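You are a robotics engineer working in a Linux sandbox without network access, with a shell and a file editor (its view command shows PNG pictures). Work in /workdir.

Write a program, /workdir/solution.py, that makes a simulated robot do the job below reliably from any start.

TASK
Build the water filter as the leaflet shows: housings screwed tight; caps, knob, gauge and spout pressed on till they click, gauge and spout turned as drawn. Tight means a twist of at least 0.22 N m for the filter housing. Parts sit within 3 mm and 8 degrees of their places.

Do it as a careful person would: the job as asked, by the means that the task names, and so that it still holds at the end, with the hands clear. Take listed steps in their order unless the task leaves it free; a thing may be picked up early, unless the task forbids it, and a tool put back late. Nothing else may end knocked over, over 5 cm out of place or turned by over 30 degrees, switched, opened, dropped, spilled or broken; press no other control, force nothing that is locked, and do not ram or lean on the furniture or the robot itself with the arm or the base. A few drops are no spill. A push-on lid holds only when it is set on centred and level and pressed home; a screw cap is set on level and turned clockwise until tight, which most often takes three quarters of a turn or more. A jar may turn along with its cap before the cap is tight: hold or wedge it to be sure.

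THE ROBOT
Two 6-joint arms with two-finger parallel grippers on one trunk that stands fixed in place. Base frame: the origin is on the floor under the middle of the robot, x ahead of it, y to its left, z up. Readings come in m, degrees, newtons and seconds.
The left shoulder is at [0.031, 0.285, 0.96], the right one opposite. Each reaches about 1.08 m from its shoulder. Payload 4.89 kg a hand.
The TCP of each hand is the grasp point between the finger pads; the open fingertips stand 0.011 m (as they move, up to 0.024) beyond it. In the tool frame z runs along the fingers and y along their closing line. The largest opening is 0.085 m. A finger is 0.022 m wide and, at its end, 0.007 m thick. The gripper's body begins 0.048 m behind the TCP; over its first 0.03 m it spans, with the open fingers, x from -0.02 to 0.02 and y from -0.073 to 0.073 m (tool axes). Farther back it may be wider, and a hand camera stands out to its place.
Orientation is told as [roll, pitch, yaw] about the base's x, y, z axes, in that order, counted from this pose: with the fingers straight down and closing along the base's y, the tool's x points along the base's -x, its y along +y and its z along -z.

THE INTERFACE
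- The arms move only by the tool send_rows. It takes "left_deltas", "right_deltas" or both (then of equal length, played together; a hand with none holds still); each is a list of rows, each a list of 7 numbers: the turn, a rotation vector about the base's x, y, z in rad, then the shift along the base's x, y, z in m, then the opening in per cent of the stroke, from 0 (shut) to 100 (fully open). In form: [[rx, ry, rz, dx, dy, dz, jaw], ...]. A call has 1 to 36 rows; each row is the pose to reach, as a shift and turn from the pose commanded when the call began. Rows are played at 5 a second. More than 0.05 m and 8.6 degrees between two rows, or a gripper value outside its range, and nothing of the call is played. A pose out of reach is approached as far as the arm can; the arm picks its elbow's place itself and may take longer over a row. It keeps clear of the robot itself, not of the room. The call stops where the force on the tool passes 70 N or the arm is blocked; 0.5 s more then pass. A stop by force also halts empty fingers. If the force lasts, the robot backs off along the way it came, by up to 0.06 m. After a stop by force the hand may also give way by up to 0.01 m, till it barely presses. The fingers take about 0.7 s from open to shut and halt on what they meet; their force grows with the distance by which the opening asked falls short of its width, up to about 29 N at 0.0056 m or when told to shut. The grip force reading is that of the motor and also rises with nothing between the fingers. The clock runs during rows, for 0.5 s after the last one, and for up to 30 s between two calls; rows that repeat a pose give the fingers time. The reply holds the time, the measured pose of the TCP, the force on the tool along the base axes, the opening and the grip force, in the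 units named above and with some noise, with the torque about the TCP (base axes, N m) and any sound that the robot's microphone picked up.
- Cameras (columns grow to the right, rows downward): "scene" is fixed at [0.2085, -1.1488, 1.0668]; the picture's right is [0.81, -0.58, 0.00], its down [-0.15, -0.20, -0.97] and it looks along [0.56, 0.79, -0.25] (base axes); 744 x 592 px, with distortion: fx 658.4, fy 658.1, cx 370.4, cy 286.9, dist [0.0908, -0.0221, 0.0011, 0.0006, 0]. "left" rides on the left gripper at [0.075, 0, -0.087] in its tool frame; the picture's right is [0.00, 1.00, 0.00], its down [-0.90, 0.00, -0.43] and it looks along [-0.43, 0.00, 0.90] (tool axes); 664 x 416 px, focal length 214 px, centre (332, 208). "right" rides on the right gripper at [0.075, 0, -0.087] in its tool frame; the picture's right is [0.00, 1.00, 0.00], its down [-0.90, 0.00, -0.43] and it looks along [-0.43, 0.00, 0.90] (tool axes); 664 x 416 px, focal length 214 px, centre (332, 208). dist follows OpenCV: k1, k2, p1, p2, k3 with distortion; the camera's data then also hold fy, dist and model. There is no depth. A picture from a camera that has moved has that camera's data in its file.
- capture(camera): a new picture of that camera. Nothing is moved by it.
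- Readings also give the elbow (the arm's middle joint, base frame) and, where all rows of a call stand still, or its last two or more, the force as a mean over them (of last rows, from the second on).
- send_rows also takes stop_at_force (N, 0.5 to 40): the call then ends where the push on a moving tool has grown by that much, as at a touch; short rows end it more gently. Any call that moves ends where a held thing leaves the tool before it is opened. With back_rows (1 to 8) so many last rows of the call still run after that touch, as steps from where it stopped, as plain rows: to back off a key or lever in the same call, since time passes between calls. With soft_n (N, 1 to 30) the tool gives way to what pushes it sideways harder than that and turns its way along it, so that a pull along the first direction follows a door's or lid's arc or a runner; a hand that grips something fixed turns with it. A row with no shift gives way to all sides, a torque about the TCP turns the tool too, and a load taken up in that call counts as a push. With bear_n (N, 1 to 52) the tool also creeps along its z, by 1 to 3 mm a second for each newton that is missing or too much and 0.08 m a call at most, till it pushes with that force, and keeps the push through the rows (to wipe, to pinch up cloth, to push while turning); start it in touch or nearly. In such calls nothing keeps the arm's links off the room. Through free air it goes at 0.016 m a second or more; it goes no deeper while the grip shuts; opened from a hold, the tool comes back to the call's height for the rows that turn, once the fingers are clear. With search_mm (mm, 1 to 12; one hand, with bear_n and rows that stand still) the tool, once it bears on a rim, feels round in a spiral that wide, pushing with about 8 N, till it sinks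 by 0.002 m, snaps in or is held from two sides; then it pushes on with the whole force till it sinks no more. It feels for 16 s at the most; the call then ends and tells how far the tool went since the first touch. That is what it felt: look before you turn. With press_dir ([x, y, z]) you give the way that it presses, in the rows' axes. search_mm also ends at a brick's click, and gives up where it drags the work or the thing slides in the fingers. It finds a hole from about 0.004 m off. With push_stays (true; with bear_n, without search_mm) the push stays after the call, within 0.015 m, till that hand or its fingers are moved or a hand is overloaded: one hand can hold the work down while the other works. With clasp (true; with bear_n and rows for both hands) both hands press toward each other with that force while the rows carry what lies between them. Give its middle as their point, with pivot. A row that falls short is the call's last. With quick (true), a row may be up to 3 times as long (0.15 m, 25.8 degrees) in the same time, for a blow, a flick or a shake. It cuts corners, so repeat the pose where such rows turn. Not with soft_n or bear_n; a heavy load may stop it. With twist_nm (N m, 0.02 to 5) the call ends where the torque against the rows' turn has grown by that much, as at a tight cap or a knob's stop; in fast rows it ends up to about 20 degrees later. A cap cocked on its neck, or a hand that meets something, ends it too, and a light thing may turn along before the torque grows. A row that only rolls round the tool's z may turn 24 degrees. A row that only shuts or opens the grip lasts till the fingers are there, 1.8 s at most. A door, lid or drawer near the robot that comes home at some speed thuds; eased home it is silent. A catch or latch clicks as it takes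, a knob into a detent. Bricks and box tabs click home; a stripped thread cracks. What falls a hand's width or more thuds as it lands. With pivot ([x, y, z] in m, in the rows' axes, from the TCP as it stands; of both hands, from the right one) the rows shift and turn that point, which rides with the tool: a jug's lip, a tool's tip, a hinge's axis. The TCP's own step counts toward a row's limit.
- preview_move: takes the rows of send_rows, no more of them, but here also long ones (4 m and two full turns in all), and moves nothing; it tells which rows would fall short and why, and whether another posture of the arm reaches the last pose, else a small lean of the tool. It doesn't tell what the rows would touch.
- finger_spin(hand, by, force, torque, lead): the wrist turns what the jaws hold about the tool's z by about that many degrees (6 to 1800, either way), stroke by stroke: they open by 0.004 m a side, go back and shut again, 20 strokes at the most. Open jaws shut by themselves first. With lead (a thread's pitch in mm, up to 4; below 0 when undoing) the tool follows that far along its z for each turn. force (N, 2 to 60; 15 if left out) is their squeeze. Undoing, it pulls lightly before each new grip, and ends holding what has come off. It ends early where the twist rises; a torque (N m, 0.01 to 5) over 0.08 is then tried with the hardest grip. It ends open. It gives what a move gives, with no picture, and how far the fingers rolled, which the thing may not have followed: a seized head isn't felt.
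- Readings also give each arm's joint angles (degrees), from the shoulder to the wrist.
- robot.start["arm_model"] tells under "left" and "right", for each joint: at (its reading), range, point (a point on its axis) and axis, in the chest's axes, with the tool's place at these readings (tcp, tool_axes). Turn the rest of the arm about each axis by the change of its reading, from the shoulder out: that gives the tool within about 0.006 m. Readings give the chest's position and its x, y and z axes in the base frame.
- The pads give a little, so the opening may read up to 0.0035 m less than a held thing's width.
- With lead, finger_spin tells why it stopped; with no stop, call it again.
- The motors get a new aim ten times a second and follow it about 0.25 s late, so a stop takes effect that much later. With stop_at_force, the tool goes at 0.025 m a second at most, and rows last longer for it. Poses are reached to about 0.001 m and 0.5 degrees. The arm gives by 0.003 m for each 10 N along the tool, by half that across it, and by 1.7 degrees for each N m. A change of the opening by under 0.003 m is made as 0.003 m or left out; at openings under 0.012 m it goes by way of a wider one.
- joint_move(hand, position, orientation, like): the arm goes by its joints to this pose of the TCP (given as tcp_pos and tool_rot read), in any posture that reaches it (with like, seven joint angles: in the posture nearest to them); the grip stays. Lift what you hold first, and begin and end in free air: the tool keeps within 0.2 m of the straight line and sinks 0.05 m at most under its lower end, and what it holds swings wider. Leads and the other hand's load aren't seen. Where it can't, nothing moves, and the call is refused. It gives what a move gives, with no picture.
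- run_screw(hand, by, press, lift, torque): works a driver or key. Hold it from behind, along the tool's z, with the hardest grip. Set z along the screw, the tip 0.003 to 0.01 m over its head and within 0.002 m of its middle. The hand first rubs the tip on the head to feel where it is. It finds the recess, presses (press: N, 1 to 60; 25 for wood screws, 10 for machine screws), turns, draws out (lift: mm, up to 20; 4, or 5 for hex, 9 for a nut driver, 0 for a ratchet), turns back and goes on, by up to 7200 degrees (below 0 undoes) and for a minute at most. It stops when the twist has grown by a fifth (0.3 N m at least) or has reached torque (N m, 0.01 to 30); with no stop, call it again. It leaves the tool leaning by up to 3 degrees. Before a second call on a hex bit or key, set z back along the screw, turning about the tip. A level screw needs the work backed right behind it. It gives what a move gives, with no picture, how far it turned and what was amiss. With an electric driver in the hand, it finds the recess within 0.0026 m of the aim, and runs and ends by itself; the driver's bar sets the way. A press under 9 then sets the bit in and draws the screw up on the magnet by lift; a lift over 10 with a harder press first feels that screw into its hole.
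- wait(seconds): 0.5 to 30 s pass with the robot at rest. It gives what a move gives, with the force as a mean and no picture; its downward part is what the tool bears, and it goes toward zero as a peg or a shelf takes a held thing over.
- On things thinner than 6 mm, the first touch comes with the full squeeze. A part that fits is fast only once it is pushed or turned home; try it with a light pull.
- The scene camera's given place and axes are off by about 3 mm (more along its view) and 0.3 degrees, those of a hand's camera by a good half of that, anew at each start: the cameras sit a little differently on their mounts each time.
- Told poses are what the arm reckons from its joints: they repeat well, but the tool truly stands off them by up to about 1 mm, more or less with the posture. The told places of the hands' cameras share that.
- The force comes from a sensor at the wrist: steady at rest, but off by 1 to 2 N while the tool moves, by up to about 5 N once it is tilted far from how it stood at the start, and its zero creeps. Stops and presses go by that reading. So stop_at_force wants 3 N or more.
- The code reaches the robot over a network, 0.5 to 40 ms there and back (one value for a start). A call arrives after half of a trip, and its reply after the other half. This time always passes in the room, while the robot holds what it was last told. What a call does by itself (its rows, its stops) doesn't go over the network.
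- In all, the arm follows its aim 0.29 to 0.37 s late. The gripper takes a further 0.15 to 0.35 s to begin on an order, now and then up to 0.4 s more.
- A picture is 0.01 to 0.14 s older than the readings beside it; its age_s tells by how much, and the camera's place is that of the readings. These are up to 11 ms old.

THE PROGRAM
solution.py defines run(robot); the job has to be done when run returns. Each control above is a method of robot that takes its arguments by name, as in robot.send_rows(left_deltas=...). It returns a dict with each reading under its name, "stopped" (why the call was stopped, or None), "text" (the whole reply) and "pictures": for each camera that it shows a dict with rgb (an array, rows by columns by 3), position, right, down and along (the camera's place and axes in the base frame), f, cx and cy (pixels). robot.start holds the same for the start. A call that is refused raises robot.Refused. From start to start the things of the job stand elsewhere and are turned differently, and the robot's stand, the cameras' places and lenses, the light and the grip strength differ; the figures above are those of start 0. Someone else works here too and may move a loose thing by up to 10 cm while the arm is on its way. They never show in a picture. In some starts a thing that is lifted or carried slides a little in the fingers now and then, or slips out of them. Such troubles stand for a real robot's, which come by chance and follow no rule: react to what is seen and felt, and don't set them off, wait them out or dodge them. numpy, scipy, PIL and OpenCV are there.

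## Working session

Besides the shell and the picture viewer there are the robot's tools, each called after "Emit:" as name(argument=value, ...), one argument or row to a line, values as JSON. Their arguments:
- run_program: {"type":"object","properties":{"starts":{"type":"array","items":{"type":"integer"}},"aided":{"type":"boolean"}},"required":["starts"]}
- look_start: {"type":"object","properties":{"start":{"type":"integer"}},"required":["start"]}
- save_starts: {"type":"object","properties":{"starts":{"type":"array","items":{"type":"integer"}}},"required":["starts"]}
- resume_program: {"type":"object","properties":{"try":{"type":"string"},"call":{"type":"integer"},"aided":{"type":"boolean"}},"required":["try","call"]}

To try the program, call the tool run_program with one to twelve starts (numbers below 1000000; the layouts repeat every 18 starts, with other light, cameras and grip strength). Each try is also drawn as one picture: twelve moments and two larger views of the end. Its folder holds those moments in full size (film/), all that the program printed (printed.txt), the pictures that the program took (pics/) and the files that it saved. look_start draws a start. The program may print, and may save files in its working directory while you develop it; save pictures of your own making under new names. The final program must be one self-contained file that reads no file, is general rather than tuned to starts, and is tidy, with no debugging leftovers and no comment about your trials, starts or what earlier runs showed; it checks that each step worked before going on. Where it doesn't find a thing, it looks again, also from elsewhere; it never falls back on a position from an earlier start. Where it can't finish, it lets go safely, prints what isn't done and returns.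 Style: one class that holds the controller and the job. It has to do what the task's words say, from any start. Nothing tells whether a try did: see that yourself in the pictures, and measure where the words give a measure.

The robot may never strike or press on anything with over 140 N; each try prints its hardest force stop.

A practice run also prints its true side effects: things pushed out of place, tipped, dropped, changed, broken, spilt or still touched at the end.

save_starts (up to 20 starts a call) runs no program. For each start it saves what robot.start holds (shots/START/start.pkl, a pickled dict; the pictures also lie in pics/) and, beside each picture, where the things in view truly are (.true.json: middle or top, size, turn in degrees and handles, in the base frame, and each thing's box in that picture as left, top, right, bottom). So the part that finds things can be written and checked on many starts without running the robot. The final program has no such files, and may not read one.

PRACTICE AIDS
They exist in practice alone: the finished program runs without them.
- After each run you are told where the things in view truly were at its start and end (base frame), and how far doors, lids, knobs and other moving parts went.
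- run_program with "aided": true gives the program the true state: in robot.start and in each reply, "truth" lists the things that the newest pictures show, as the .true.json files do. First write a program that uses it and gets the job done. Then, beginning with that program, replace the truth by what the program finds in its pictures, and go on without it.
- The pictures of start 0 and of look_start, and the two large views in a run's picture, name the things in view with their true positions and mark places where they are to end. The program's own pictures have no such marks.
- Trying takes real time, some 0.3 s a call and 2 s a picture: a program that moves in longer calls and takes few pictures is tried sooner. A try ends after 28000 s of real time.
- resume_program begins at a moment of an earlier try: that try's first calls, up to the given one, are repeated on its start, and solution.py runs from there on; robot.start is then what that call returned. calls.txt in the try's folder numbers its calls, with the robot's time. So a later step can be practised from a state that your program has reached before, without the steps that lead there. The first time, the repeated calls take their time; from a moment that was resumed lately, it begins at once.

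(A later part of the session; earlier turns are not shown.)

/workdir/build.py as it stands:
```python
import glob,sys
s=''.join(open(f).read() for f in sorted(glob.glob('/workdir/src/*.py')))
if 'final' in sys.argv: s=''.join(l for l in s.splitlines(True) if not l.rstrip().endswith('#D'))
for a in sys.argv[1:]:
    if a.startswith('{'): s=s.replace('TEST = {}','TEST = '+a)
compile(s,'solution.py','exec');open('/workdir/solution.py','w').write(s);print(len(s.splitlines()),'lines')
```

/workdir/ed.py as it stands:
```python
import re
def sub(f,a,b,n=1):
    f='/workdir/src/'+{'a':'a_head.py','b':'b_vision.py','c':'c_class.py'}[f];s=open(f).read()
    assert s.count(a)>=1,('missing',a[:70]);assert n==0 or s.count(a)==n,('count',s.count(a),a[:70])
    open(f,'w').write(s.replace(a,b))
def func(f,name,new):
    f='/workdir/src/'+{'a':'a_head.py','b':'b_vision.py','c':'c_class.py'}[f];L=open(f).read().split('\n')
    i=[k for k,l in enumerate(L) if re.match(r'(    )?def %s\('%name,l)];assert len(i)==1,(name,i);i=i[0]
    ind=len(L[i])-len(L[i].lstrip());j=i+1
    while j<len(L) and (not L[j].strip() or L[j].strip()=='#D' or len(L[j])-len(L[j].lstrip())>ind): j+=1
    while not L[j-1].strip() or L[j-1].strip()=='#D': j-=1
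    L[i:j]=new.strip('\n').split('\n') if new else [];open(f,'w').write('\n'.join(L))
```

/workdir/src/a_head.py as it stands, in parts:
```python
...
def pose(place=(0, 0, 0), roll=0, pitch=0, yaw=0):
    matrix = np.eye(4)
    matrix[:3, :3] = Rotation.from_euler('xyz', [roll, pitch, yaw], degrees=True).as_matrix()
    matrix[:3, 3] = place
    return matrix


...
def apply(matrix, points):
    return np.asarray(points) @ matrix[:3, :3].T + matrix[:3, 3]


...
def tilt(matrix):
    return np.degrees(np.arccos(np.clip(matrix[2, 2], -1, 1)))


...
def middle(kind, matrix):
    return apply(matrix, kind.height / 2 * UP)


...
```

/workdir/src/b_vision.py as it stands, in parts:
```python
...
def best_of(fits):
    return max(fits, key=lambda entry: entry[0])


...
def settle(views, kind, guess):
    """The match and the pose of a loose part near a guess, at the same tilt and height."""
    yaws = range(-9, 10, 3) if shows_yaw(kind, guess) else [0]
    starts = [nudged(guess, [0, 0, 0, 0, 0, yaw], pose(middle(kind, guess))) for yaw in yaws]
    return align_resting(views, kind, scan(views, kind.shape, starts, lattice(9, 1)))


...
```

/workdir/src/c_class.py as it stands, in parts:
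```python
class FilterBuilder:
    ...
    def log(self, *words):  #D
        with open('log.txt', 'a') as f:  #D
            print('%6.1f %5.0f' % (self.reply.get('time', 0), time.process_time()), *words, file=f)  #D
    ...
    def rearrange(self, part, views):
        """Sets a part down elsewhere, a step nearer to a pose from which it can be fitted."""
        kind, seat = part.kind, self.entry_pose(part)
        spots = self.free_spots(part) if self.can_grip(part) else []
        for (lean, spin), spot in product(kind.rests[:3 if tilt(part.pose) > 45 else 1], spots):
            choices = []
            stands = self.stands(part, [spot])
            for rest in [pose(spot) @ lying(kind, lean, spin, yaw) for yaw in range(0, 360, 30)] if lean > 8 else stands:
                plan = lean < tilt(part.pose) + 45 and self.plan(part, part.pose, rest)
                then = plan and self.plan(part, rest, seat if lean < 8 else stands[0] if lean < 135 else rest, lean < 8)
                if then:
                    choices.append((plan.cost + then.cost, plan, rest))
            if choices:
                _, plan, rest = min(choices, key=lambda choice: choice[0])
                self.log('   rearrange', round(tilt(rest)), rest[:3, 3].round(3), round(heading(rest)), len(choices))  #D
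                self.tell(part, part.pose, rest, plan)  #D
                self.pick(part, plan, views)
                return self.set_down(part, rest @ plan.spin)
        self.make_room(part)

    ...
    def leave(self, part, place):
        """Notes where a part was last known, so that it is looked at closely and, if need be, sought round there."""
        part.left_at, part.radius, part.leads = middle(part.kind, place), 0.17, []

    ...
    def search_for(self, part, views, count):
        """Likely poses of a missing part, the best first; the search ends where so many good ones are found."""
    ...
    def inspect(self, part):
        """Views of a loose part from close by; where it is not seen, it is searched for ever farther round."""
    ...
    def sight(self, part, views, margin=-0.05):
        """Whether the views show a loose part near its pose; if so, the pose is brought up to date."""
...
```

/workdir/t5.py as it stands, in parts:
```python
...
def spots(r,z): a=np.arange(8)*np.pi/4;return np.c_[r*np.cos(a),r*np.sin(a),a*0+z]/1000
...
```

```bash
cd /workdir && sed -n 401,730p src/c_class.py
```

```text
        self.set_down(part, goals[costs.argmin()])

    def get_free(self):
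        """Puts aside what the hand holds, or else lets go of it, and lifts the hand clear."""
        part = self.held
        if part and part.state == 'loose':
            try:
                self.put_aside(part)
            except RuntimeError:
                if self.held:
                    self.move(raised(self.tool(), -0.17), step=0.006, stop_at_force=4)
                    part.pose = None
                    self.leave(part, self.tool() @ inv(part.grip))
        self.release()
        if self.tool()[2, 3] < 0.89:
            self.move(self.within_reach(raised(self.tool(), 0.9 - self.tool()[2, 3])), step=0.025)

    def leave(self, part, place):
        """Notes where a part was last known, so that it is looked at closely and, if need be, sought round there."""
        part.left_at, part.radius, part.leads = middle(part.kind, place), 0.17, []

    def lose(self, part):
        """Notes that the held part is gone; one that fell over its socket is first looked for there."""
        self.held = None
        if part.state == 'loose':
            seat, part.pose = self.base @ part.seat, None
            self.leave(part, self.tool() @ inv(part.grip))
            if norm((part.left_at - seat[:3, 3])[:2]) < 0.012:
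                falls_home = part.kind.finish in ('set', 'drop')
                part.pose, part.state = (seat, 'placed') if falls_home else (self.entry_pose(part), 'loose')

    # Screwing

    def screw(self, part):
        """Turns a housing clockwise, stroke by stroke, till it bears the twist that is asked."""
        hand, start = self.plan_strokes(part)
        snug = False
        for _ in range(20):
            if not self.held:
                self.grip_again(part, hand, start)
                self.tare()
                self.squeeze(part)
            axis = pose(part.pose[:3, 3])
            if snug and self.tighten(axis):
                part.pose, part.state = self.base @ part.seat, 'placed'
                self.release()
                self.withdraw(part)
                return
            arc = axis @ np.array([pose(yaw=-5 * n) for n in range(1, 34)]) @ inv(axis) @ self.tool()
            arc = arc[:np.argmin([*np.isfinite(self.costs(self.hand, part, arc, HOUSING.to_free)), False])]
            if len(arc) > 2:
                before = heading(self.tool())
                snug = bool(self.play(arc, bear_n=4, press_dir=[0, 0, -1], twist_nm=0.15))
                turned = wrap(before - heading(self.tool()) - 90) + 90
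                self.log('   stroke', self.hand, round(turned), snug, self.reading('tcp_pos'), self.reading('force'), self.reading('wrist_torque'))  #D
                part.pose[2, 3] = max(part.pose[2, 3] - THREAD_PITCH * turned / 360, TABLE + part.seat[2, 3])
            self.release()
        raise RuntimeError('it does not get tight')

    def grip_again(self, part, hand, grip):
        """Brings the open fingers round a housing, at the start of a stroke."""
        part.pose = pose(part.pose[:3, 3]) @ pose(yaw=heading(self.base))
        tool = part.pose @ grip
        if hand == self.hand and apart(tool, self.tool())[0] < 0.012 and abs(tilt(tool) - tilt(self.tool())) < 3:
            self.move(tool)
        else:
            self.withdraw(part)
            self.use(hand)
            self.travel(raised(tool, self.lift_over(part, tool)), HOUSING.to_grip)
            self.sight_base([self.look()])
            part.pose[:2, 3] = self.entry_pose(part)[:2, 3]
            self.move(part.pose @ grip, step=0.006, stop_at_force=6)

    def tighten(self, axis):
        for _ in range(14):
            self.play([axis @ pose(yaw=-2) @ inv(axis) @ self.tool()])
            self.log('   tighten %.3f' % (self.reading('wrist_torque') - self.idle_torque)[2], self.reply.get('heard'))  #D
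            if abs(self.reading('wrist_torque') - self.idle_torque)[2] >= TIGHT:
                return True
        return False

    def plan_strokes(self, part):
        """The hand, and its first grip, that can turn the housing farthest with the least lean."""
        choices = []
        for hand, lean in product(SIDES, (0, -8, -16, -24)):
            grips = SPINS @ grip_on(HOUSING, lean)
            seat = self.base @ part.seat
            free = np.isfinite(self.costs(hand, part, seat @ grips, HOUSING.to_grip, lift=0.05))
            for first, grip in enumerate(grips):
                length = np.argmin([*free[first - np.arange(18)], False])
                worth = length + lean / 4 + 3 * (hand == self.hand) - abs(wrap(heading(seat @ grip) - 80)) / 360
                if length > 3:
                    choices.append((worth, hand, grip))
        if not choices:
            raise RuntimeError('no hand can turn it')
        return max(choices, key=lambda choice: choice[0])[1:]

    # Planning

    def base_shape(self):
        """The edges that show on the base as it is now: its open sockets and the parts on it."""
        done = [part for part in self.parts if part.state == 'done']
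        housed = [part.seat[0, 3] for part in done if part.kind is HOUSING]
        shapes = [placed(part.socket, pose([*part.seat[:2, 3], 0])) for part in self.parts
                  if part.socket is not None and part.state != 'done']
        shapes += [placed(part.kind.shape, part.seat) for part in done
                   if not (part.kind is CARTRIDGE or part.kind is RING) or part.seat[0, 3] not in housed]
        return np.vstack(shapes)

    def on_base(self, points, margin=0.0):
        return (abs(apply(inv(self.base), points)[..., :2]) < DECK_HALF + margin).all(-1)

    def obstacles(self, but=None):
        """Points on all that stands on the table; the space under the spout's arch counts as taken."""
        bodies = [np.zeros((0, 3)), *self.rails]
        for part in self.parts:
            if part.socket is not None and self.base is not None:
                bodies.append(apply(self.base, hull_of(part.socket) + [*part.seat[:2, 3], 0]))
            if part.pose is not None and part is not but and part is not self.held:
                bodies.append(apply(part.pose, part.kind.hull))
                if part.kind is SPOUT:
                    bodies += [bodies[-1][::3] - drop * UP for drop in (0.03, 0.06, 0.09)]
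        return np.vstack(bodies)

    def ground_at(self, points):
        cells = np.clip(((points[..., :2] - MAP[0, 0]) / CELL).round().astype(int), 0, np.array(MAP.shape[:2]) - 1)
        return self.ground[cells[..., 0], cells[..., 1]]

    def headroom(self, boxes, frames):
        """How far the boxes stay over the ground and before the things at the back of the table."""
        points = corners(boxes).reshape(-1, 3) @ frames[:, :3, :3].transpose(0, 2, 1) + frames[:, None, :3, 3]
        before = self.back + 0.5 * (points[..., 2] - TABLE) - points[..., 0]
        return np.minimum(points[..., 2] - self.ground_at(points), before).min(1)

    def gap(self, boxes, frames, but=None):
        """How far the boxes stay from the parts and the sockets."""
        points = self.obstacles(but)
        swept = corners(boxes).reshape(-1, 3) @ frames[:, :3, :3].transpose(0, 2, 1) + frames[:, None, :3, 3]
        near = ((points > swept.min((0, 1)) - 0.03) & (points < swept.max((0, 1)) + 0.03)).all(1)
        return distance_to_boxes(points[near], boxes, frames)

    def costs(self, hand, part, tools, opening, lift=0.0):
        """How awkward each tool pose is for gripping or freeing a part; infinite where it can't be."""
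        opened, shut = hand_boxes(opening), hand_boxes(part.kind.width)
        fine = reachable(hand, tools) & reachable(hand, raised(tools, lift))
        fine &= (abs(tools[:, 2, 1]) < 0.3) & (tools[:, 2, 2] < -0.5)
        fine &= self.headroom(np.vstack([opened[:2], shut[:2]]), tools) > part.kind.graze
        fine &= self.headroom(opened[2:], tools) > 0.008
        gaps = np.zeros(len(tools))
        if fine.any():
            gaps[fine] = self.gap(opened, tools[fine], but=part)
        costs = 300 * np.maximum(0.012 - gaps, 0) + abs(heading(tools) - self.liked_yaw) / 150
        costs += 10 * abs(tools[:, 2, 1]) + 1 + tools[:, 2, 2]
        return np.where(gaps > 0.002, costs, np.inf)

    def plan(self, part, start, goal, direct=False):
        """The best hand and grip to take a part from a start to a goal, and how it is then turned there.

        A direct plan leads into the part's socket, for which the hand may only lean a little.
        """
        kind, options = part.kind, []
        if kind is SPOUT and abs(start[2, 0]) > 0.7 > abs(start[2, 1]):
            kind = FLAT_SPOUT
        elif kind is TRAY and tilt(start) > 135:
            kind = UPTURNED_TRAY
        elif kind is CAP and abs(start[2, 2]) + abs(goal[2, 2]) < 0.3:  # it may also be taken by its two ends
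            grip = pose(kind.height / 2 * UP, roll=90) @ pose((0.003 - fingertip(kind.height)) * UP)
            options = [(6, hand, grip @ pose(yaw=yaw)) for hand in SIDES for yaw in (0, 180)]
        asides = (0, 5, -5) if direct else (0, 5, -5, 9, -9)
        for hand, lean, back, aside in product(SIDES, range(-180, 180, 5), range(0, 9, 2), asides):
            slant = max(abs(abs(lean) - tilt(matrix)) for matrix in (start, goal))
            depth = kind.depth - back / 1000
            reach = kind.pinch - depth * np.cos(np.radians(lean)) - 0.011 * abs(np.sin(np.radians(lean)))
            if slant < 58 and (abs(lean) < 31 or not direct) and depth > kind.least_depth and reach >= kind.floor:
                effort = slant / 10 + back / 2 + 1000 * max(min(kind.depth, 0.001) - depth, 0) + abs(aside) / 3
                effort += (hand != self.hand) / 2
                options.append((effort, hand, grip_on(kind, lean, back / 1000, aside / 1000)))
        sides, alike = kind.sides, np.arange(0, 36, kind.period // 10 or 1)
        ends = (sides[:, None] + alike) % 36
        over = kind.entry + HOVER + 0.02
        lift = max(kind.height - kind.pinch + 0.04, goal[2, 3] + over - start[2, 3])
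        best = Record(cost=np.inf)
        for effort, hand, grip in sorted(options, key=lambda option: option[0]):
            if effort >= best.cost:
                break
            grips = SPINS @ grip
            picks = self.costs(hand, part, start @ grips[sides], kind.to_grip, lift)
            if effort + picks.min() >= best.cost:
                continue
            places = self.costs(hand, part, goal @ grips, kind.to_free, over)
            totals = effort + picks[:, None] + places[ends]
            side, turn = np.unravel_index(totals.argmin(), totals.shape)
            if totals.min() < best.cost:
                best = Record(cost=totals.min(), hand=hand, grip=grips[sides[side]], spin=SPINS[alike[turn]])
        return best if best.cost < np.inf else None

    def free_spots(self, part):
        """A few level places among the parts' first places, far from everything and near this part."""
        spots = np.dstack([MAP, self.ground])[::4, ::4].reshape(-1, 3)
        border = cv2.convexHull(np.float32(self.homes))
        spots = spots[[cv2.pointPolygonTest(border, (x, y), False) > 0 for x, y, _ in spots.tolist()]]
        around = self.ground_at(spots[:, None] + np.vstack([ring_of(0.015, 0), ring_of(0.035, 0, 16)]))
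        spots = spots[(around == spots[:, 2:]).all(1) & (spots[:, 2] <= BOARD)]
        room = np.array([norm(self.obstacles(part)[:, :2] - spot[:2], axis=1).min() for spot in spots])
        worth = np.minimum(room, 0.11) - 0.08 * norm(spots - part.pose[:3, 3], axis=1)
        chosen = []
        for index in np.argsort(-worth):
            if room[index] > 0.035 and all(norm(spots[index] - other) > 0.07 for other in chosen):
                chosen.append(spots[index])
        return chosen[:6]

    def lift_over(self, part, tool):
        """How far a tool that grips the part has to rise till its fingers are well over it."""
        tips = apply(tool, corners(hand_boxes(part.kind.width)[:2]))
        return apply(part.pose, part.kind.hull)[:, 2].max() + 0.02 - tips[..., 2].min()

    def within_reach(self, tool, span=0.8):
        """The pose, drawn toward the shoulder as far as is needed to reach it."""
        inward = np.array([0.06, 0.42 * SIDES[self.hand], tool[2, 3]]) - tool[:3, 3]
        tools = np.array([pose(share * inward) @ tool for share in np.arange(0, 0.4, 0.005)])
        return tools[np.argmax(reachable(self.hand, tools, span, 180))]

    # Seeing

    def look(self):
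        shot = self.robot.capture(camera=self.hand)
        self.truth = shot.get('truth')  #D
        __import__('pickle').dump(dict(tool=self.tool(), width=self.reading('gripper_width'), hand=self.hand, mounts=self.mounts, base=self.base, truth=self.truth, back=self.back, homes=self.homes, rails=self.rails, held=self.held and self.held.name, parts=[{k: v for k, v in vars(p).items() if k not in ('kind', 'socket')} for p in self.parts]), open('k_%06.1f.pkl' % self.reply.get('time', 0), 'wb'))  #D
        view = make_view(shot['pictures'][self.hand], self.tool(), self.reading('gripper_width'))
        view.hand = self.hand
        return remounted(view, self.mounts.get(self.hand, np.zeros(6)))

    def look_at(self, part, yaw):
        points = apply(part.pose, part.kind.hull)
        place = np.array([*points.mean(0)[:2], max(points[:, 2].max(), BOARD + part.kind.height) + 0.05])
        if abs(place[1] - self.base[1, 3]) > 0.19:
            self.use('left' if place[1] > self.base[1, 3] else 'right')
        return self.look_from(place, yaw)

    def look_from(self, place, yaw):
        """A picture with the open hand at this place or, if there is no room, higher up."""
        for lift in np.arange(0, 0.2, 0.015):
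            tool = self.within_reach(tool_pose(place + lift * UP, pitch=-10, yaw=yaw) @ pose([0.01, 0, 0]))
            body = hand_boxes(STROKE), tool[None]
            if min(self.gap(*body)[0], self.headroom(*body)[0]) > 0.02:
                break
        self.travel(tool, STROKE)
        return self.look()

    def look_round(self, yaw):
        """Pictures of the whole table."""
        views = []
        for hand in sorted(SIDES, key=lambda hand: hand != self.hand):
            self.use(hand)
            for x, y in SURVEY[hand]:
                self.travel(self.within_reach(tool_pose([x, y, 0.912], pitch=-10 * (yaw == 0), yaw=yaw)), STROKE)
                views.append(self.look())
        return views

    def get_bearings(self):
        """Finds the base, measures on it how the hand cameras sit, maps the table and finds the parts."""
        for yaw in (0, 50, -50):
            views = self.look_round(yaw)
            if self.find_base(views):
                break
        else:
            raise LookupError('the base was not found')
        for hand in sorted(SIDES, key=lambda hand: hand != self.hand):
            self.calibrate(hand)
        views = [remounted(view, self.mounts[view.hand]) for view in views]
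        self.map_table(views)
        self.find_parts(views)
        found = [part for part in self.parts if part.pose is not None]
        self.homes = [part.home[:2, 3] for part in found] + [self.base[:2, 3]]
        self.back = max(x for x, _ in self.homes) + 0.065
        self.find_rails(views)
        np.save('ground.npy', self.ground)  #D

    def find_base(self, views):
        """Takes each likely neck for each of the three in turn, and tries the base at all yaws about it."""
        cells = np.dstack([MAP, np.full(MAP.shape[:2], TABLE)]).reshape(-1, 3)
        necks = [found[:3, 3] for _, found in search(views, NECK, 'grey', cells, 10, 0, 0)]
        if not necks:
            return False
        shape = self.base_shape()
        starts = [pose(yaw=yaw) @ pose([-u, -v, 0]) for yaw in range(0, 360, 2) for u, v in NECKS]
        start = scan(views, shape[::2], starts, np.array(necks))
        score, base = align(views, shape, start, start, [3, 3, 0, 0, 0, 2], (4, 3, 2, 1.5))
        self.note('base', None, score, base)  #D
        if score > 0.3:
            self.base = base
        return score > 0.3

    def calibrate(self, hand):
        self.use(hand)
        place = apply(self.base, [-0.05 - 0.08 * SIDES[hand], -0.035, 0.145])
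        views = []
        for yaw in np.array([-80, 0, 80]) - 25 * SIDES[hand]:
            self.travel(self.within_reach(tool_pose(place, yaw=yaw)), STROKE)
            views.append(self.look())
        shape = self.base_shape()

        def model(values):
            moved = placed(shape, nudged(self.base, values[:6], self.base))
            return [(remounted(view, values[6:]), moved) for view in views]

        values = fit(model, [3, 3, 0, 0, 0, 3, 3, 3, 4, 0.3, 0.3, 0.3], (8, 6, 5, 4, 3, 2, 1.5, 1.5))
        self.base, self.mounts[hand] = nudged(self.base, values[:6], self.base), values[6:]
        self.note('calibrate %s' % values.round(1), None, np.mean([match([v], s) for v, s in model(values * np.repeat([0, 1], 6))]), self.base)  #D

    def map_table(self, views):
        """Maps the height of the ground: the table, the base's deck and the wooden boards."""
        cells = np.dstack([MAP, np.full(MAP.shape[:2], BOARD)])
        wood = share(views, 'wood', np.zeros((1, 3)), cells.reshape(-1, 3)).reshape(MAP.shape[:2]) > 0.2
        wood = cv2.morphologyEx(np.uint8(wood & ~self.on_base(cells)), cv2.MORPH_OPEN, np.ones((5, 5)))
        boards = np.zeros_like(wood)
        for border in cv2.findContours(wood, cv2.RETR_EXTERNAL, cv2.CHAIN_APPROX_SIMPLE)[0]:
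            rectangle = cv2.minAreaRect(border)
            if min(rectangle[1]) * CELL > 0.12:
                cv2.fillConvexPoly(boards, cv2.boxPoints(rectangle).round().astype(np.int32), 1)
        self.tops = np.where(boards, BOARD, TABLE)
        self.shift_base(self.base)

    def shift_base(self, base):
        """Takes the base, with all that has been put on it, to be in this pose."""
        for part in self.parts:
            if part.state != 'loose':
                part.pose = base @ inv(self.base) @ part.pose
        self.base = base
        self.ground = np.where(self.on_base(np.dstack([MAP, self.tops])), DECK, self.tops)
```

```bash
cd /workdir && sed -n 731,1060p src/c_class.py
```

```text
    def find_rails(self, views):
        """Finds which way the pairs of rails run on which seals lie."""
        places = [part.pose[:3, 3] for part in self.parts
                  if part.kind is SEAL and part.pose is not None and abs(part.pose[2, 3] - RAILS) < 0.004]
        choices = [[placed(RAIL_PAIR, pose(place, yaw=yaw)) for place in places] for yaw in range(180)]
        pairs = max(choices, key=lambda pairs: sum(match(views, pair)[0] for pair in pairs))
        self.rails = [pair[:, :3] for pair in pairs]

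    def find_parts(self, views):
        """Keeps the loose parts that are still seen where they were, and searches for the others."""
        loose = [part for part in self.parts if part.state == 'loose']
        for part in loose:
            if part.pose is not None and settle(views, part.kind, part.pose)[0] < part.kind.least - 0.2:
                self.log('   gone', part.name)  #D
                self.leave(part, part.pose)
                part.pose = None
        order = ['red', 'yellow', 'teal', 'blue', 'black', 'white', 'grey', 'busy']
        for part in sorted(loose, key=lambda part: (order.index(part.colour), -part.kind.width)):
            alike = [other for other in loose if other.pose is None and other.kind is part.kind
                     and other.colour == part.colour and (other.left_at is None or other is part)]
            if any(other is part for other in alike):
                found = self.search_for(part, views, len(alike))
                for other, place in zip(alike, sorted(found[:len(alike)], key=lambda place: -place[1, 3])):
                    other.pose, other.leads = place, found[len(alike):]
                    other.home = place if other.home is None else other.home
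                    self.note('found ' + other.name, other, 0, place)  #D

    def things_like(self, part):
        """The middles and radii of the known things that could be taken for this part."""
        plain = part.colour in ('white', 'black', 'grey', 'busy')
        things = [(middle(other.kind, other.pose), other.kind.width / 2 + other.kind.offset)
                  for other in self.parts if other.pose is not None and (plain or other.colour == part.colour)]
        return things + [((self.base @ other.seat)[:3, 3], 0.008)
                         for other in self.parts if other.socket is not None and plain]

    def places_for(self, part):
        """The cells of the map, at each level that is near them, on which a missing part may rest."""
        kind = part.kind
        free = MAP[..., 0] < self.back
        if not self.homes:
            free = apply(inv(self.base), np.dstack([MAP, self.ground]))[..., 1] < 0.15
        if part.left_at is not None:
            free &= norm(MAP - part.left_at[:2], axis=2) < part.radius + kind.height / 2
        for at, size in self.things_like(part):
            free &= norm(MAP - at[:2], axis=2) > size
        cells = []
        for level in (TABLE, BOARD, DECK, *([RAILS] if kind is SEAL else [])):
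            away = cv2.distanceTransform(np.uint8(self.ground != (BOARD if level == RAILS else level)), cv2.DIST_L2, 3)
            flat = MAP[free & (away <= (kind.width / 2 + kind.offset) / CELL + 1)]
            cells.append(np.c_[flat, np.full(len(flat), level)])
        return np.vstack(cells)

    def search_for(self, part, views, count):
        """Likely poses of a missing part, the best first; the search ends where so many good ones are found."""
        kind, cells, moved = part.kind, self.places_for(part), part.left_at is not None
        found = []
        for rest in (*kind.rests, *product(range(15, kind.most_tilt, 20), [0])):
            for score, place in search(views, kind, part.colour, cells, count + 5, *rest):
                centre = middle(kind, place)
                score -= 0.15 * sum(norm(centre - spot) < 0.015 for spot in part.doubts)
                score -= 0.03 * (rest != kind.rests[0]) + 0.05 * (rest not in kind.rests)
                found.append((score - 0.2 * norm((centre - part.left_at)[:2]) if moved else score, place))
            chosen, taken = [], self.things_like(part)
            for score, place in sorted(found, key=lambda entry: -entry[0]):
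                centre, radius = middle(kind, place), kind.width / 2 + kind.offset
                if score > kind.least - 0.2 and all(norm((centre - at)[:2]) > max(radius, size) for at, size in taken):
                    chosen.append((score, place))
                    taken.append((centre, radius))
            if sum(score > kind.least for score, _ in chosen) >= count and (rest == kind.rests[-1] or not moved):
                break
        self.log('   search', part.name, [(round(float(s), 2), round(tilt(p)), (1000 * middle(kind, p)).round().tolist()) for s, p in chosen[:count + 2]])  #D
        return [place for _, place in chosen[:count + 2]]

    def inspect(self, part):
        """Views of a loose part from close by; where it is not seen, it is searched for ever farther round."""
        for yaw in (0, 0, 50, -50, 90, -90, 25):
            while part.pose is not None:
                views = self.examine(part)
                if views:
                    return views
                part.doubts.append(middle(part.kind, part.pose))
                if part.left_at is None:
                    self.leave(part, part.pose)
                part.pose = part.leads.pop(0) if part.leads else None
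            self.search_again(part, yaw)
        raise LookupError(f'the {part.name} was not found')

    def search_again(self, part, yaw):
        """Searches for a part round where it was left and, from the second time on, on the whole table."""
        views = []
        if part.left_at is not None:
            if abs(part.left_at[1] - self.base[1, 3]) > 0.19:
                self.use('left' if part.left_at[1] > self.base[1, 3] else 'right')
            views = [self.look_from([*part.left_at[:2], 0.88], turn) for turn in (-90, 0, 90)]
        if part.radius > 0.2:
            self.find_parts(views + self.look_round(yaw))
        else:
            part.pose, *part.leads = self.search_for(part, views, 1) or [None]
        part.radius *= 2.5

    def examine(self, part):
        """The views that show how a part lies, if they do: one if it stands untouched, or else three."""
        views = [self.look_at(part, 0)]
        if part.left_at is None and self.sight(part, views, margin=0.05) and tilt(part.pose) < 8:
            return views
        views += [self.look_at(part, yaw) for yaw in (-95, 95)]
        centre, guess = middle(part.kind, part.pose), part.pose
        part.pose = identify(views, part.kind, centre, self.ground_at(centre + ring_of(0.02, 0)).min())
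        self.log('   identified', [(round(float(s), 2), round(tilt(p))) for s, p in sorted(FITS, key=lambda e: -e[0])[:8]])  #D
        if self.sight(part, views):
            return views
        part.pose = guess
        return None

    def sight(self, part, views, margin=-0.05):
        """Whether the views show a loose part near its pose; if so, the pose is brought up to date."""
        kind = part.kind
        if kind is CAP or (kind is GAUGE or kind is KNOB or kind is TRAY) and abs(tilt(part.pose) - 90) > 80:
            score, found = right_way_up(views, kind, part.pose)
            self.log('      ways', WAYS)  #D
        else:
            score, found = settle(views, kind, part.pose)
        self.note('sight%d' % len(views), part, score, found, views[-1])  #D
        if score < kind.least + margin or share(views, part.colour, apply(found, kind.spots))[0] < 0.4:
            return False
        part.pose = read_dial(views, found) if kind is GAUGE and tilt(found) < 70 else found
        return True

    def sight_base(self, views, reach=15):
        """Brings the pose of the base up to date; it is looked for within reach (mm) of where it was."""
        if self.held:
            views = [hidden(view, [apply(self.tool() @ inv(self.held.grip), self.held.kind.hull)]) for view in views]
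        shape = self.base_shape()
        shown = np.any([in_sight(view, placed(shape, self.base)) for view in views], axis=0)
        shape = shape[shown] if shown.sum() > 20 else shape
        spread, reaches = [2, 2, 0, 0, 0, 0.5], (4, 3, 2, 1.5)
        score, base = align(views, shape, self.base, self.base, spread, reaches)
        self.log('      base edges', shown.sum(), '%.2f' % score)  #D
        if score < 0.3:
            starts = [self.base @ pose(yaw=yaw) for yaw in np.arange(-reach // 5, reach // 5 + 1)]
            start = scan([blurred(view) for view in views], shape[::3], starts, lattice(reach, 3))
            other, moved = align(views, shape, start, start, spread, reaches)
            self.log('      base scanned', '%.2f' % other, (1000 * (moved - self.base)[:2, 3]).round(1))  #D
            if other > max(score + 0.05, 0.27):
                score, base = other, moved
        self.note('base %s' % (1000 * (base - self.base)[:2, 3]).round(1), None, score, base)  #D
        if score < 0.2:
            raise RuntimeError('the base is not where it was')
        self.shift_base(base)

    def check_base(self):
        """Looks the base over from two sides, since it may have been pushed."""
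        place = apply(self.base, [-0.05 - 0.08 * SIDES[self.hand], -0.035, 0.16])
        self.sight_base([self.look_from(place, yaw - 25 * SIDES[self.hand]) for yaw in (-40, 40)], reach=105)

    def sight_held(self, view):
        """Measures how the part lies between the fingers, where it may have slid down, swung or rolled."""
        part, tool = self.held, self.tool()
        kind, guess = part.kind, tool @ inv(part.grip)
        if kind is SPOUT and part.grip[1, 0] > 0.7:  # the arch hides all else, and shows nothing but the roll
            rolls = [guess @ pose(yaw=yaw) for yaw in np.arange(-24, 24.1, 0.5)]
            found = scan([view], CREST, rolls, lattice(0, 1, range(-8, 3, 2)))
            self.note('held', part, match([view], placed(CREST, found))[0], found, view)  #D
            found[:3, 3] = guess[:3, 3]
            part.grip = inv(found) @ tool
            return
        pinch = tool @ pose([0, 0, fingertip(kind.width) - kind.depth])
        spread = [1.5, 0.4, 1.5, 0.5, 2, 3 if kind.period and kind is not TRAY else 0]
        score, found = align([view], kind.shape, guess, pinch, spread)
        slides = np.array([aside * tool[:3, 0] - down * UP for aside in (-1, 0, 1) for down in range(-12, 21)]) / 1000
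        for swings, margin in (([0], 0.1), (range(-30, 31, 3), 0.22)):
            starts = [nudged(guess, [0, 0, 0, 0, swing, 0], pinch) for swing in swings]
            other, slid = align([view], kind.shape, scan([view], kind.shape, starts, slides, 3), pinch, spread)
            self.log('      other %.2f against %.2f' % (other, score), (1000 * (inv(tool) @ (slid - guess))[:3, 3]).round(1))  #D
            if other > score + margin:
                self.log('   slid: %.2f against %.2f' % (other, score))  #D
                score, found = other, slid
        if kind is GAUGE and tilt(found) < 20:
            found = read_dial([view], found)
        self.note('held', part, score, found, view, [placed(kind.shape, found), placed(self.base_shape(), self.base)])  #D
        self.log('      in hand', (1000 * (inv(tool) @ (found - guess))[:3, 3]).round(1), '%.1f deg' % apart(found, guess)[1])  #D
        if score > 0.25:
            part.grip = inv(found) @ tool

    def line_up(self, part, goal, entry, on_base):
        """Carries the held part over a goal (a function that gives it) and corrects its place by sight."""
        height = entry + HOVER
        self.travel(raised(goal() @ part.grip, height))
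        for _ in range(3):
            view = self.look()
            self.sight_held(view)
            if on_base:
                self.sight_base([view])
            tool = raised(goal() @ part.grip, height)
            distance, angle = apart(tool, self.tool())
            if angle > 3 and not np.isfinite(self.costs(self.hand, part, (goal() @ part.grip)[None], part.kind.to_free)[0]):
                raise RuntimeError('it has slid too far in the fingers')
            self.move(tool, step=0.01)
            if distance < 0.002 and angle < 2:
                break
        self.tare()
        return goal()

    # Moving

    def reading(self, name):
        return np.array(self.reply[f'{self.hand}_{name}'])

    def tare(self):
        self.idle_force, self.idle_torque = self.reading('force'), self.reading('wrist_torque')

    def tool(self):
        return tool_pose(self.reading('tcp_pos'), *self.reading('tool_rot'))

    def play(self, tools, **options):
        """Plays tool poses as one call and tells why it was stopped, if it was."""
        now = self.tool()
        rows = [[*Rotation.from_matrix(tool[:3, :3] @ now[:3, :3].T).as_rotvec().tolist(),
                 *(tool - now)[:3, 3].tolist(), 100 * self.opening / STROKE] for tool in tools]
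        self.reply = self.robot.send_rows(**{f'{self.hand}_deltas': rows}, **options)
        stopped, part = self.reply['stopped'], self.held
        if part and part.kind.finish == 'press' and any(word in str(self.reply.get('heard')) for word in CLICKS):
            if apart(self.tool() @ inv(part.grip), self.base @ part.seat)[0] < 0.012:
                part.pose, part.state = self.base @ part.seat, 'placed'
        if self.reply.get('heard') or stopped: self.log('   *', self.reply.get('heard'), str(stopped)[:70])  #D
        if part and ('left the tool' in str(stopped) or self.reading('gripper_width') < 0.6 * part.kind.width):
            self.lose(part)
            raise RuntimeError('it slipped out of the fingers')
        return stopped

    def move(self, tool, step=0.045, **options):
        """Goes straight to a tool pose, easing in and out."""
        now = self.tool()
        (halfway,), angle = between(self.hand, now, tool, [0.5])
        if angle > 165:
            self.move(halfway)
            return self.move(tool)
        count = int(np.clip(1.5 * max(apart(now, tool)[0] / step, angle / 8) + 1, 1, 35))
        times = np.minimum(np.arange(1, count + 2) / count, 1)
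        stopped = self.play(between(self.hand, now, tool, times ** 2 * (3 - 2 * times))[0], **options)
        distance, angle = apart(self.tool(), tool)
        if not options and (stopped or distance > 0.008 or angle > 3):
            self.log('   off by', distance, angle, self.reply['text'][:300])  #D
            raise RuntimeError('the arm was held up on its way')

    def travel(self, tool, opening=None):
        """Goes to a tool pose by the lowest clear way: up, across and down."""
        now, part = self.tool(), self.held
        opening = self.opening if opening is None else opening
        boxes = hand_boxes(part.kind.width) if part else np.vstack([hand_boxes(self.opening), hand_boxes(opening)[:6]])
        shares = np.linspace(0, 1, int(apart(now, tool)[0] / 0.012 + apart(now, tool)[1] / 8) + 2)
        ends = None
        for height in min(now[2, 3], tool[2, 3]) + np.arange(0, 0.3, 0.012):
            for span in (0.812, 0.78, 0.74):
                start, end = (self.within_reach(raised(matrix, height - matrix[2, 3]), span) if height > matrix[2, 3]
                              else matrix for matrix in (now, tool))
                way = between(self.hand, start, end, shares)[0]
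                if reachable(self.hand, way, span=0.815, twist=165).all():
                    break
            else:
                continue
            ends = start, end
            bodies = [(boxes, way), (part.kind.box, way @ inv(part.grip))] if part else [(boxes, way)]
            if all(min(self.headroom(*body).min(), self.gap(*body).min()) > 0.0115 for body in bodies):
                break
        if not ends:
            self.log('SETB way', start.round(2), end.round(2), np.round(arm_posture(self.hand, way[::4]), 2))  #D
            raise RuntimeError('there is no way for the arm')
        start, end = ends
        if start[2, 3] > now[2, 3]:
            self.move(start, step=0.03)
        self.opening = opening
        if part and TEST: self.inject(part, self.tool(), end)  #D
        self.move(end)
        if end[2, 3] > tool[2, 3]:
            self.move(tool, step=0.025)

    def bear(self, force, **options):
        self.play([self.tool()] * 8, bear_n=force, press_dir=[0, 0, -1], **options)

    def squeeze(self, part):
        self.opening = 0.0
        self.play([self.tool()] * 2)
        self.log('   width', self.reading('gripper_width'), self.reading('force'))  #D
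        widths = [part.kind.width, part.kind.height] if part.kind is CAP else part.kind.width
        if (abs(self.reading('gripper_width') - widths) > 0.003).all():
            self.opening = part.kind.to_grip
            self.play([self.tool()] * 2)
            raise RuntimeError('the fingers did not close on it')
        self.held = part

    def ease(self, sideways=False):
        """Moves the hand till it hardly presses down, or also sideways, any more."""
        for _ in range(3):
            push = (self.reading('force') - self.idle_force) * [sideways, sideways, 1]
            push[2] = max(push[2] - 0.5, 0)
            if norm(push) > 2:
                self.play([pose(push / STIFFNESS) @ self.tool()] * 2)

    def release(self):
        if self.held:
            self.ease()
            self.opening, self.held = self.held.kind.to_free, None
            self.play([self.tool()] * 2)

    def withdraw(self, part):
        self.move(raised(self.tool(), max(self.lift_over(part, self.tool()), 0.01)), step=0.02)

    def park(self):
        self.travel(tool_pose([0.45, 0.48 * SIDES[self.hand], 1.0]), STROKE)

    def use(self, hand):
        if hand != self.hand:
            self.park()
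            self.hand = hand


def run(robot):
    FilterBuilder(robot).build()
```

```bash
cd /workdir && cat > p1.py <<'EOF'
from ed import *
func('c','make_room','''
    def neighbours(self, part, reach):
        """The loose parts that come later and lie within reach of a part, the nearest first."""
        def distance(other):
            return norm((apply(other.pose, other.kind.hull) - middle(part.kind, part.pose))[:, :2], axis=1).min()
        known = [other for other in self.parts[part.number + 1:] if other.pose is not None]
        return sorted((other for other in known if distance(other) < reach), key=distance)

    def make_room(self, part):
        """Moves one of the neighbours that keep the hand from a part."""
        near = [other for other in self.neighbours(part, 0.09) if self.can_grip(other)]
        for group in [[other] for other in near] + [near] * (len(near) > 1):
            if self.can_grip(part, without=group):
                self.log('   make room:', group[0].name)  #D
                return self.rearrange(group[0], self.inspect(group[0]))
        raise RuntimeError('there is no way to grip it')
''')
func('c','can_grip','''
    def can_grip(self, part, without=()):
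        """Whether a hand can grip a part where it lies, if these other parts were away."""
        poses = [other.pose for other in without]
        for other in without:
            other.pose = None
        plan = self.plan(part, part.pose, part.pose)
        for other, place in zip(without, poses):
            other.pose = place
        return bool(plan)
''')
sub('c','''        chosen = []
        for index in np.argsort(-worth):
            if room[index] > 0.035 and all(norm(spots[index] - other) > 0.07 for other in chosen):
                chosen.append(spots[index])
        return chosen[:6]
''','''        chosen, taken = [], [part.pose[:3, 3]] if tilt(part.pose) < 8 else []
        for index in np.argsort(-worth):
            if room[index] > 0.035 and all(norm(spots[index] - other) > 0.07 for other in chosen + taken):
                chosen.append(spots[index])
        return chosen[:6]
''')
sub('c','''        if self.sight(part, views):
            return views
        part.pose = guess
        return None
''','''        if self.sight(part, views):
            self.check_neighbours(part, views)
            return views
        part.pose = guess
        return None

    def check_neighbours(self, part, views):
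        """Brings the poses of the loose parts round a part up to date, since they may have been pushed too."""
        for other in self.neighbours(part, 0.12):
            kind, before = other.kind, other.pose
            score, other.pose = settle(views, kind, before)
            if score < kind.least - 0.1:
                self.leave(other, before)
                other.pose = None
                found = [settle(views, kind, place) for place in self.search_for(other, views, 1)[:1]]
                self.log('   neighbour', other.name, '%.2f' % score, [(round(s, 2), middle(kind, p).round(3)) for s, p in found], middle(kind, before).round(3))  #D
                other.pose = best_of([(max(score + 0.1, kind.least), before), *found])[1]
''')
EOF
python3 p1.py && python3 build.py && cat dry.py | head -60
```

```text
1734 lines
from H import *
class Fake:
    class Refused(Exception): pass
    def __init__(s):
        s.T={'left':tool_pose([.53,.18,1.02]),'right':tool_pose([.5,-.25,1.06])};s.w={'left':.085,'right':.085};s.t=0;s.n=0;s.turn=0;s.tq=0;s.start=s.rep()
    def rep(s,stopped=None,heard=None):
        d=dict(time=s.t,stopped=stopped,heard=heard,text='')
        for h,T in s.T.items():
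            d.update({h+'_tcp_pos':T[:3,3].copy(),h+'_tool_rot':Rotation.from_matrix(T[:3,:3]*[-1,1,-1]).as_euler('xyz',degrees=True),h+'_force':[0,0,0],h+'_wrist_torque':[0,0,s.tq],h+'_gripper_width':s.w[h]})
        return d
    def send_rows(s,**k):
        h='left' if 'left_deltas' in k else 'right';R=np.array(k[h+'_deltas']);assert 1<=len(R)<=36;T0=s.T[h];prev=T0;st=None
        for r in R:
            T=T0.copy();T[:3,:3]=Rotation.from_rotvec(r[:3]).as_matrix()@T0[:3,:3];T[:3,3]+=r[3:6];d,a=apart(T,prev);assert d<.0499 and a<8.59,(d,a);prev=T;s.t+=.2
            assert reachable(h,T,.817,170),('unreach',h,T[:3,3])
            if 'twist_nm' in k:
                s.turn+=5
                if s.turn>1085: st='twist';s.turn=-1;break
        if s.turn==-1 and len(R)==1: s.tq+=.1
        if R[0,6]>0 and s.tq>0: s.tq=0;s.turn=0
        if 'stop_at_force' in k and R[0,6]==0: prev=raised(prev,.01 if k['stop_at_force']==3.5 and s.part.kind is not GRID else .004)
        s.T[h]=prev;s.t+=.5;s.n+=1;s.w[h]=R[-1,6]/100*.085 or s.part.kind.width
        return s.rep(st,'snap' if k.get('bear_n',0)>15 else None)
def dry(r,verbose=False,mod=None):
    F=Fake();B=FilterBuilder(F);L=[];B.log=lambda *a:L.append(' '.join(map(str,a)))
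    B.base,B.tops,P=ld(r+'/found.pkl');B.shift_base(B.base)
    for p,T in zip(B.parts,P): p.pose=p.home=T
    B.homes=[T[:2,3] for T in P]+[B.base[:2,3]];B.back=max(x for x,_ in B.homes)+.065
    import H;H.match=getattr(H,'match0',H.match);B.find_rails([V(r,'sr%d'%k,'r') for k in range(5)])
    if mod: mod(B)
    v=V(r,'cr0');B.look=lambda:v;B.truth=None;os.chdir('/workdir/tmpd')
    import H
    H.fit0=getattr(H,'fit0',H.fit);H.match0=getattr(H,'match0',H.match)
    H.fit=lambda model,spread,reaches:(model(np.zeros(len(spread))),np.zeros(len(spread)))[1]
    H.match=lambda views,shape,shifts=None:np.full(1 if shifts is None else len(shifts),.7)
    H.share=lambda views,c,s,shifts=None:np.ones(1)
    H.settle=lambda views,kind,guess:(.7,guess);H.read_dial=lambda v,g:g;H.right_way_up=lambda v,k,f:(.7,f)
    H.scan=lambda views,shape,starts,shifts,cost=0:starts[len(starts)//2]
    def ident(views,kind,c,l): return F.part.pose
    H.identify=ident
    H.print=lambda *a:None;B.park();out=[];t0=time.time()
    for p in B.parts:
        F.part=p;L.clear()
        try: B.install(p)
        except RuntimeError as e: out.append('FAIL %s %s %s'%(p.name,e,L[-3:]));p.pose=B.base@p.seat;p.state='done';B.held=None;continue
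        pl=[l for l in L if 'plan' in l or 'SETB' in l or 'rearr' in l];ns=sum('stroke' in l for l in L)
        if verbose: print(p.name,*pl,ns or '',sep=' |')
        last=pl[-1].split()
        out.append('%s%s'%(last[1][0].upper(),last[5])+('*%d'%len(pl) if len(pl)>1 else '')+('/%d'%ns if ns else '')+('!%s(%s,%s)'%(last[3],last[-2],last[-1]) if float(last[3])>3.5 else ''))
    print(r[-7:],'%.0fs %d calls cpu %.0f:'%(F.t,F.n,time.time()-t0),' '.join(out),flush=True)
if __name__=='__main__':
    for r in RUNS[int(sys.argv[1])::int(sys.argv[2])]: dry(r,len(sys.argv)>3)
```

```bash
cd /workdir && python3 - <<'EOF'
from ed import *
sub('c',"best_of([(max(score + 0.1, kind.least), before), *found])[1]","best_of([(kind.least, before), *found])[1]")
EOF
python3 build.py && nproc && (timeout 550 python3 dry.py 0 2 > o1.txt 2>&1 & timeout 550 python3 dry.py 1 2 > o2.txt 2>&1; wait; cat o1.txt o2.txt | cut -c1-260)
```

```text
1734 lines
2
_start1 855s 381 calls cpu 18: R0!5.0(4,5) R0!5.0(4,5) R0!5.0(4,5) L0 L0 L0 L0 L0 L0 L0/7 L0/7 R0/7 R5 R5 R5 R15!4.5(16,4) R5 R20!6.1(9,4) R0 R0
_start3 876s 399 calls cpu 18: R0!5.3(3,5) R0!5.3(3,5) R0!5.3(3,5) L0 L0 L0 L0 L0 L0 L0/7 L0/7 L5/7 R5 R5 R5 R15!4.5(15,4) R5 R20!5.9(9,4) R0 R0
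_start5 861s 390 calls cpu 18: R0!5.0(4,5) R0!5.0(4,5) R0!5.0(4,5) L0 L0 L0 L0 L0 L0 L0/7 L0/7 L0/7 R5 R5 R5 R15!4.5(16,4) R5 R20!6.2(8,4) R0 R0
_start7 871s 391 calls cpu 19: L0!5.6(4,5) R0!5.1(4,5) R0!5.1(4,5) L0 L0 L0 L0 L0 L0 L0/7 L0/7 L0/7 R5 R5 R5 R15!4.5(16,4) R5 R20!6.2(9,4) R0 R0
start15 873s 384 calls cpu 16: R0!5.0(4,5) R0!5.0(4,5) R0!5.0(4,5) L0 L0 L10 L0 L0 R0 L0/7 L0/7 R0/7 R5 R5 R5 R15!4.5(15,4) R5 R20!6.0(9,4) R0 R0
start17 865s 392 calls cpu 17: R0!5.1(4,5) R0!5.1(4,5) R0!5.1(4,5) L0 L0 L0 L0 L0 L0 L0/7 L0/7 L0/7 R5 R5 R5 R15!4.5(16,4) R5 R20!6.1(9,4) R0 R0
_start2 902s 407 calls cpu 19: R10!7.4(3,2) R0!5.3(4,5) R0!5.0(4,5) L10 L15 L25 L10 L15!4.1(33,7) R5 L10/9 L20/9 L30/8!3.6(1000,13) R5 R5 R5 R15!4.5(16,4) R5 R20!6.0(9,4) R0 R0
_start4 856s 384 calls cpu 17: R0!5.3(3,5) R0!5.3(3,5) R0!5.3(3,5) L0 L0 L0 L0 L0 L0 L0/7 L0/7 L5/7 R5 R5 R5 R15!4.5(14,4) R5 R20!6.0(9,4) R0 R0
_start6 877s 389 calls cpu 17: R0!5.4(4,5) R0!5.0(4,5) R0!5.0(4,5) L0 L0 L5 L0 L0 R0 L0/7 L5/7 L10/8 R5 R5 R5 R15!4.5(16,4) R5 R20!5.9(10,4) R0 R0
_start8 853s 379 calls cpu 18: R0!5.1(4,5) R0!5.1(4,5) R0!5.1(4,5) L0 L0 L0 L0 L0 L0 L0/7 L0/7 L0/7 R5 R5 R5 R15!4.5(16,4) R5 R20!6.2(9,4) R0 R0
start16 901s 402 calls cpu 16: R0!5.1(4,5) R0!5.0(4,5) R0!5.0(4,5) L0 L5 L15 L0 L5 R0 L0/7 L10/8 L20/8 R5 R5 R5 R15!4.5(16,4) R5 R20!5.9(10,4) R0 R0
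start18 875s 391 calls cpu 16: R0!5.4(2,5) R0!5.4(2,5) R0!5.4(2,5) L0 L0 L5 L0 L0 R0 L0/7 L0/7 L10/8 R5 R5 R5 R15!4.5(13,4) R5 R20!5.7(10,4) R0 R0
```

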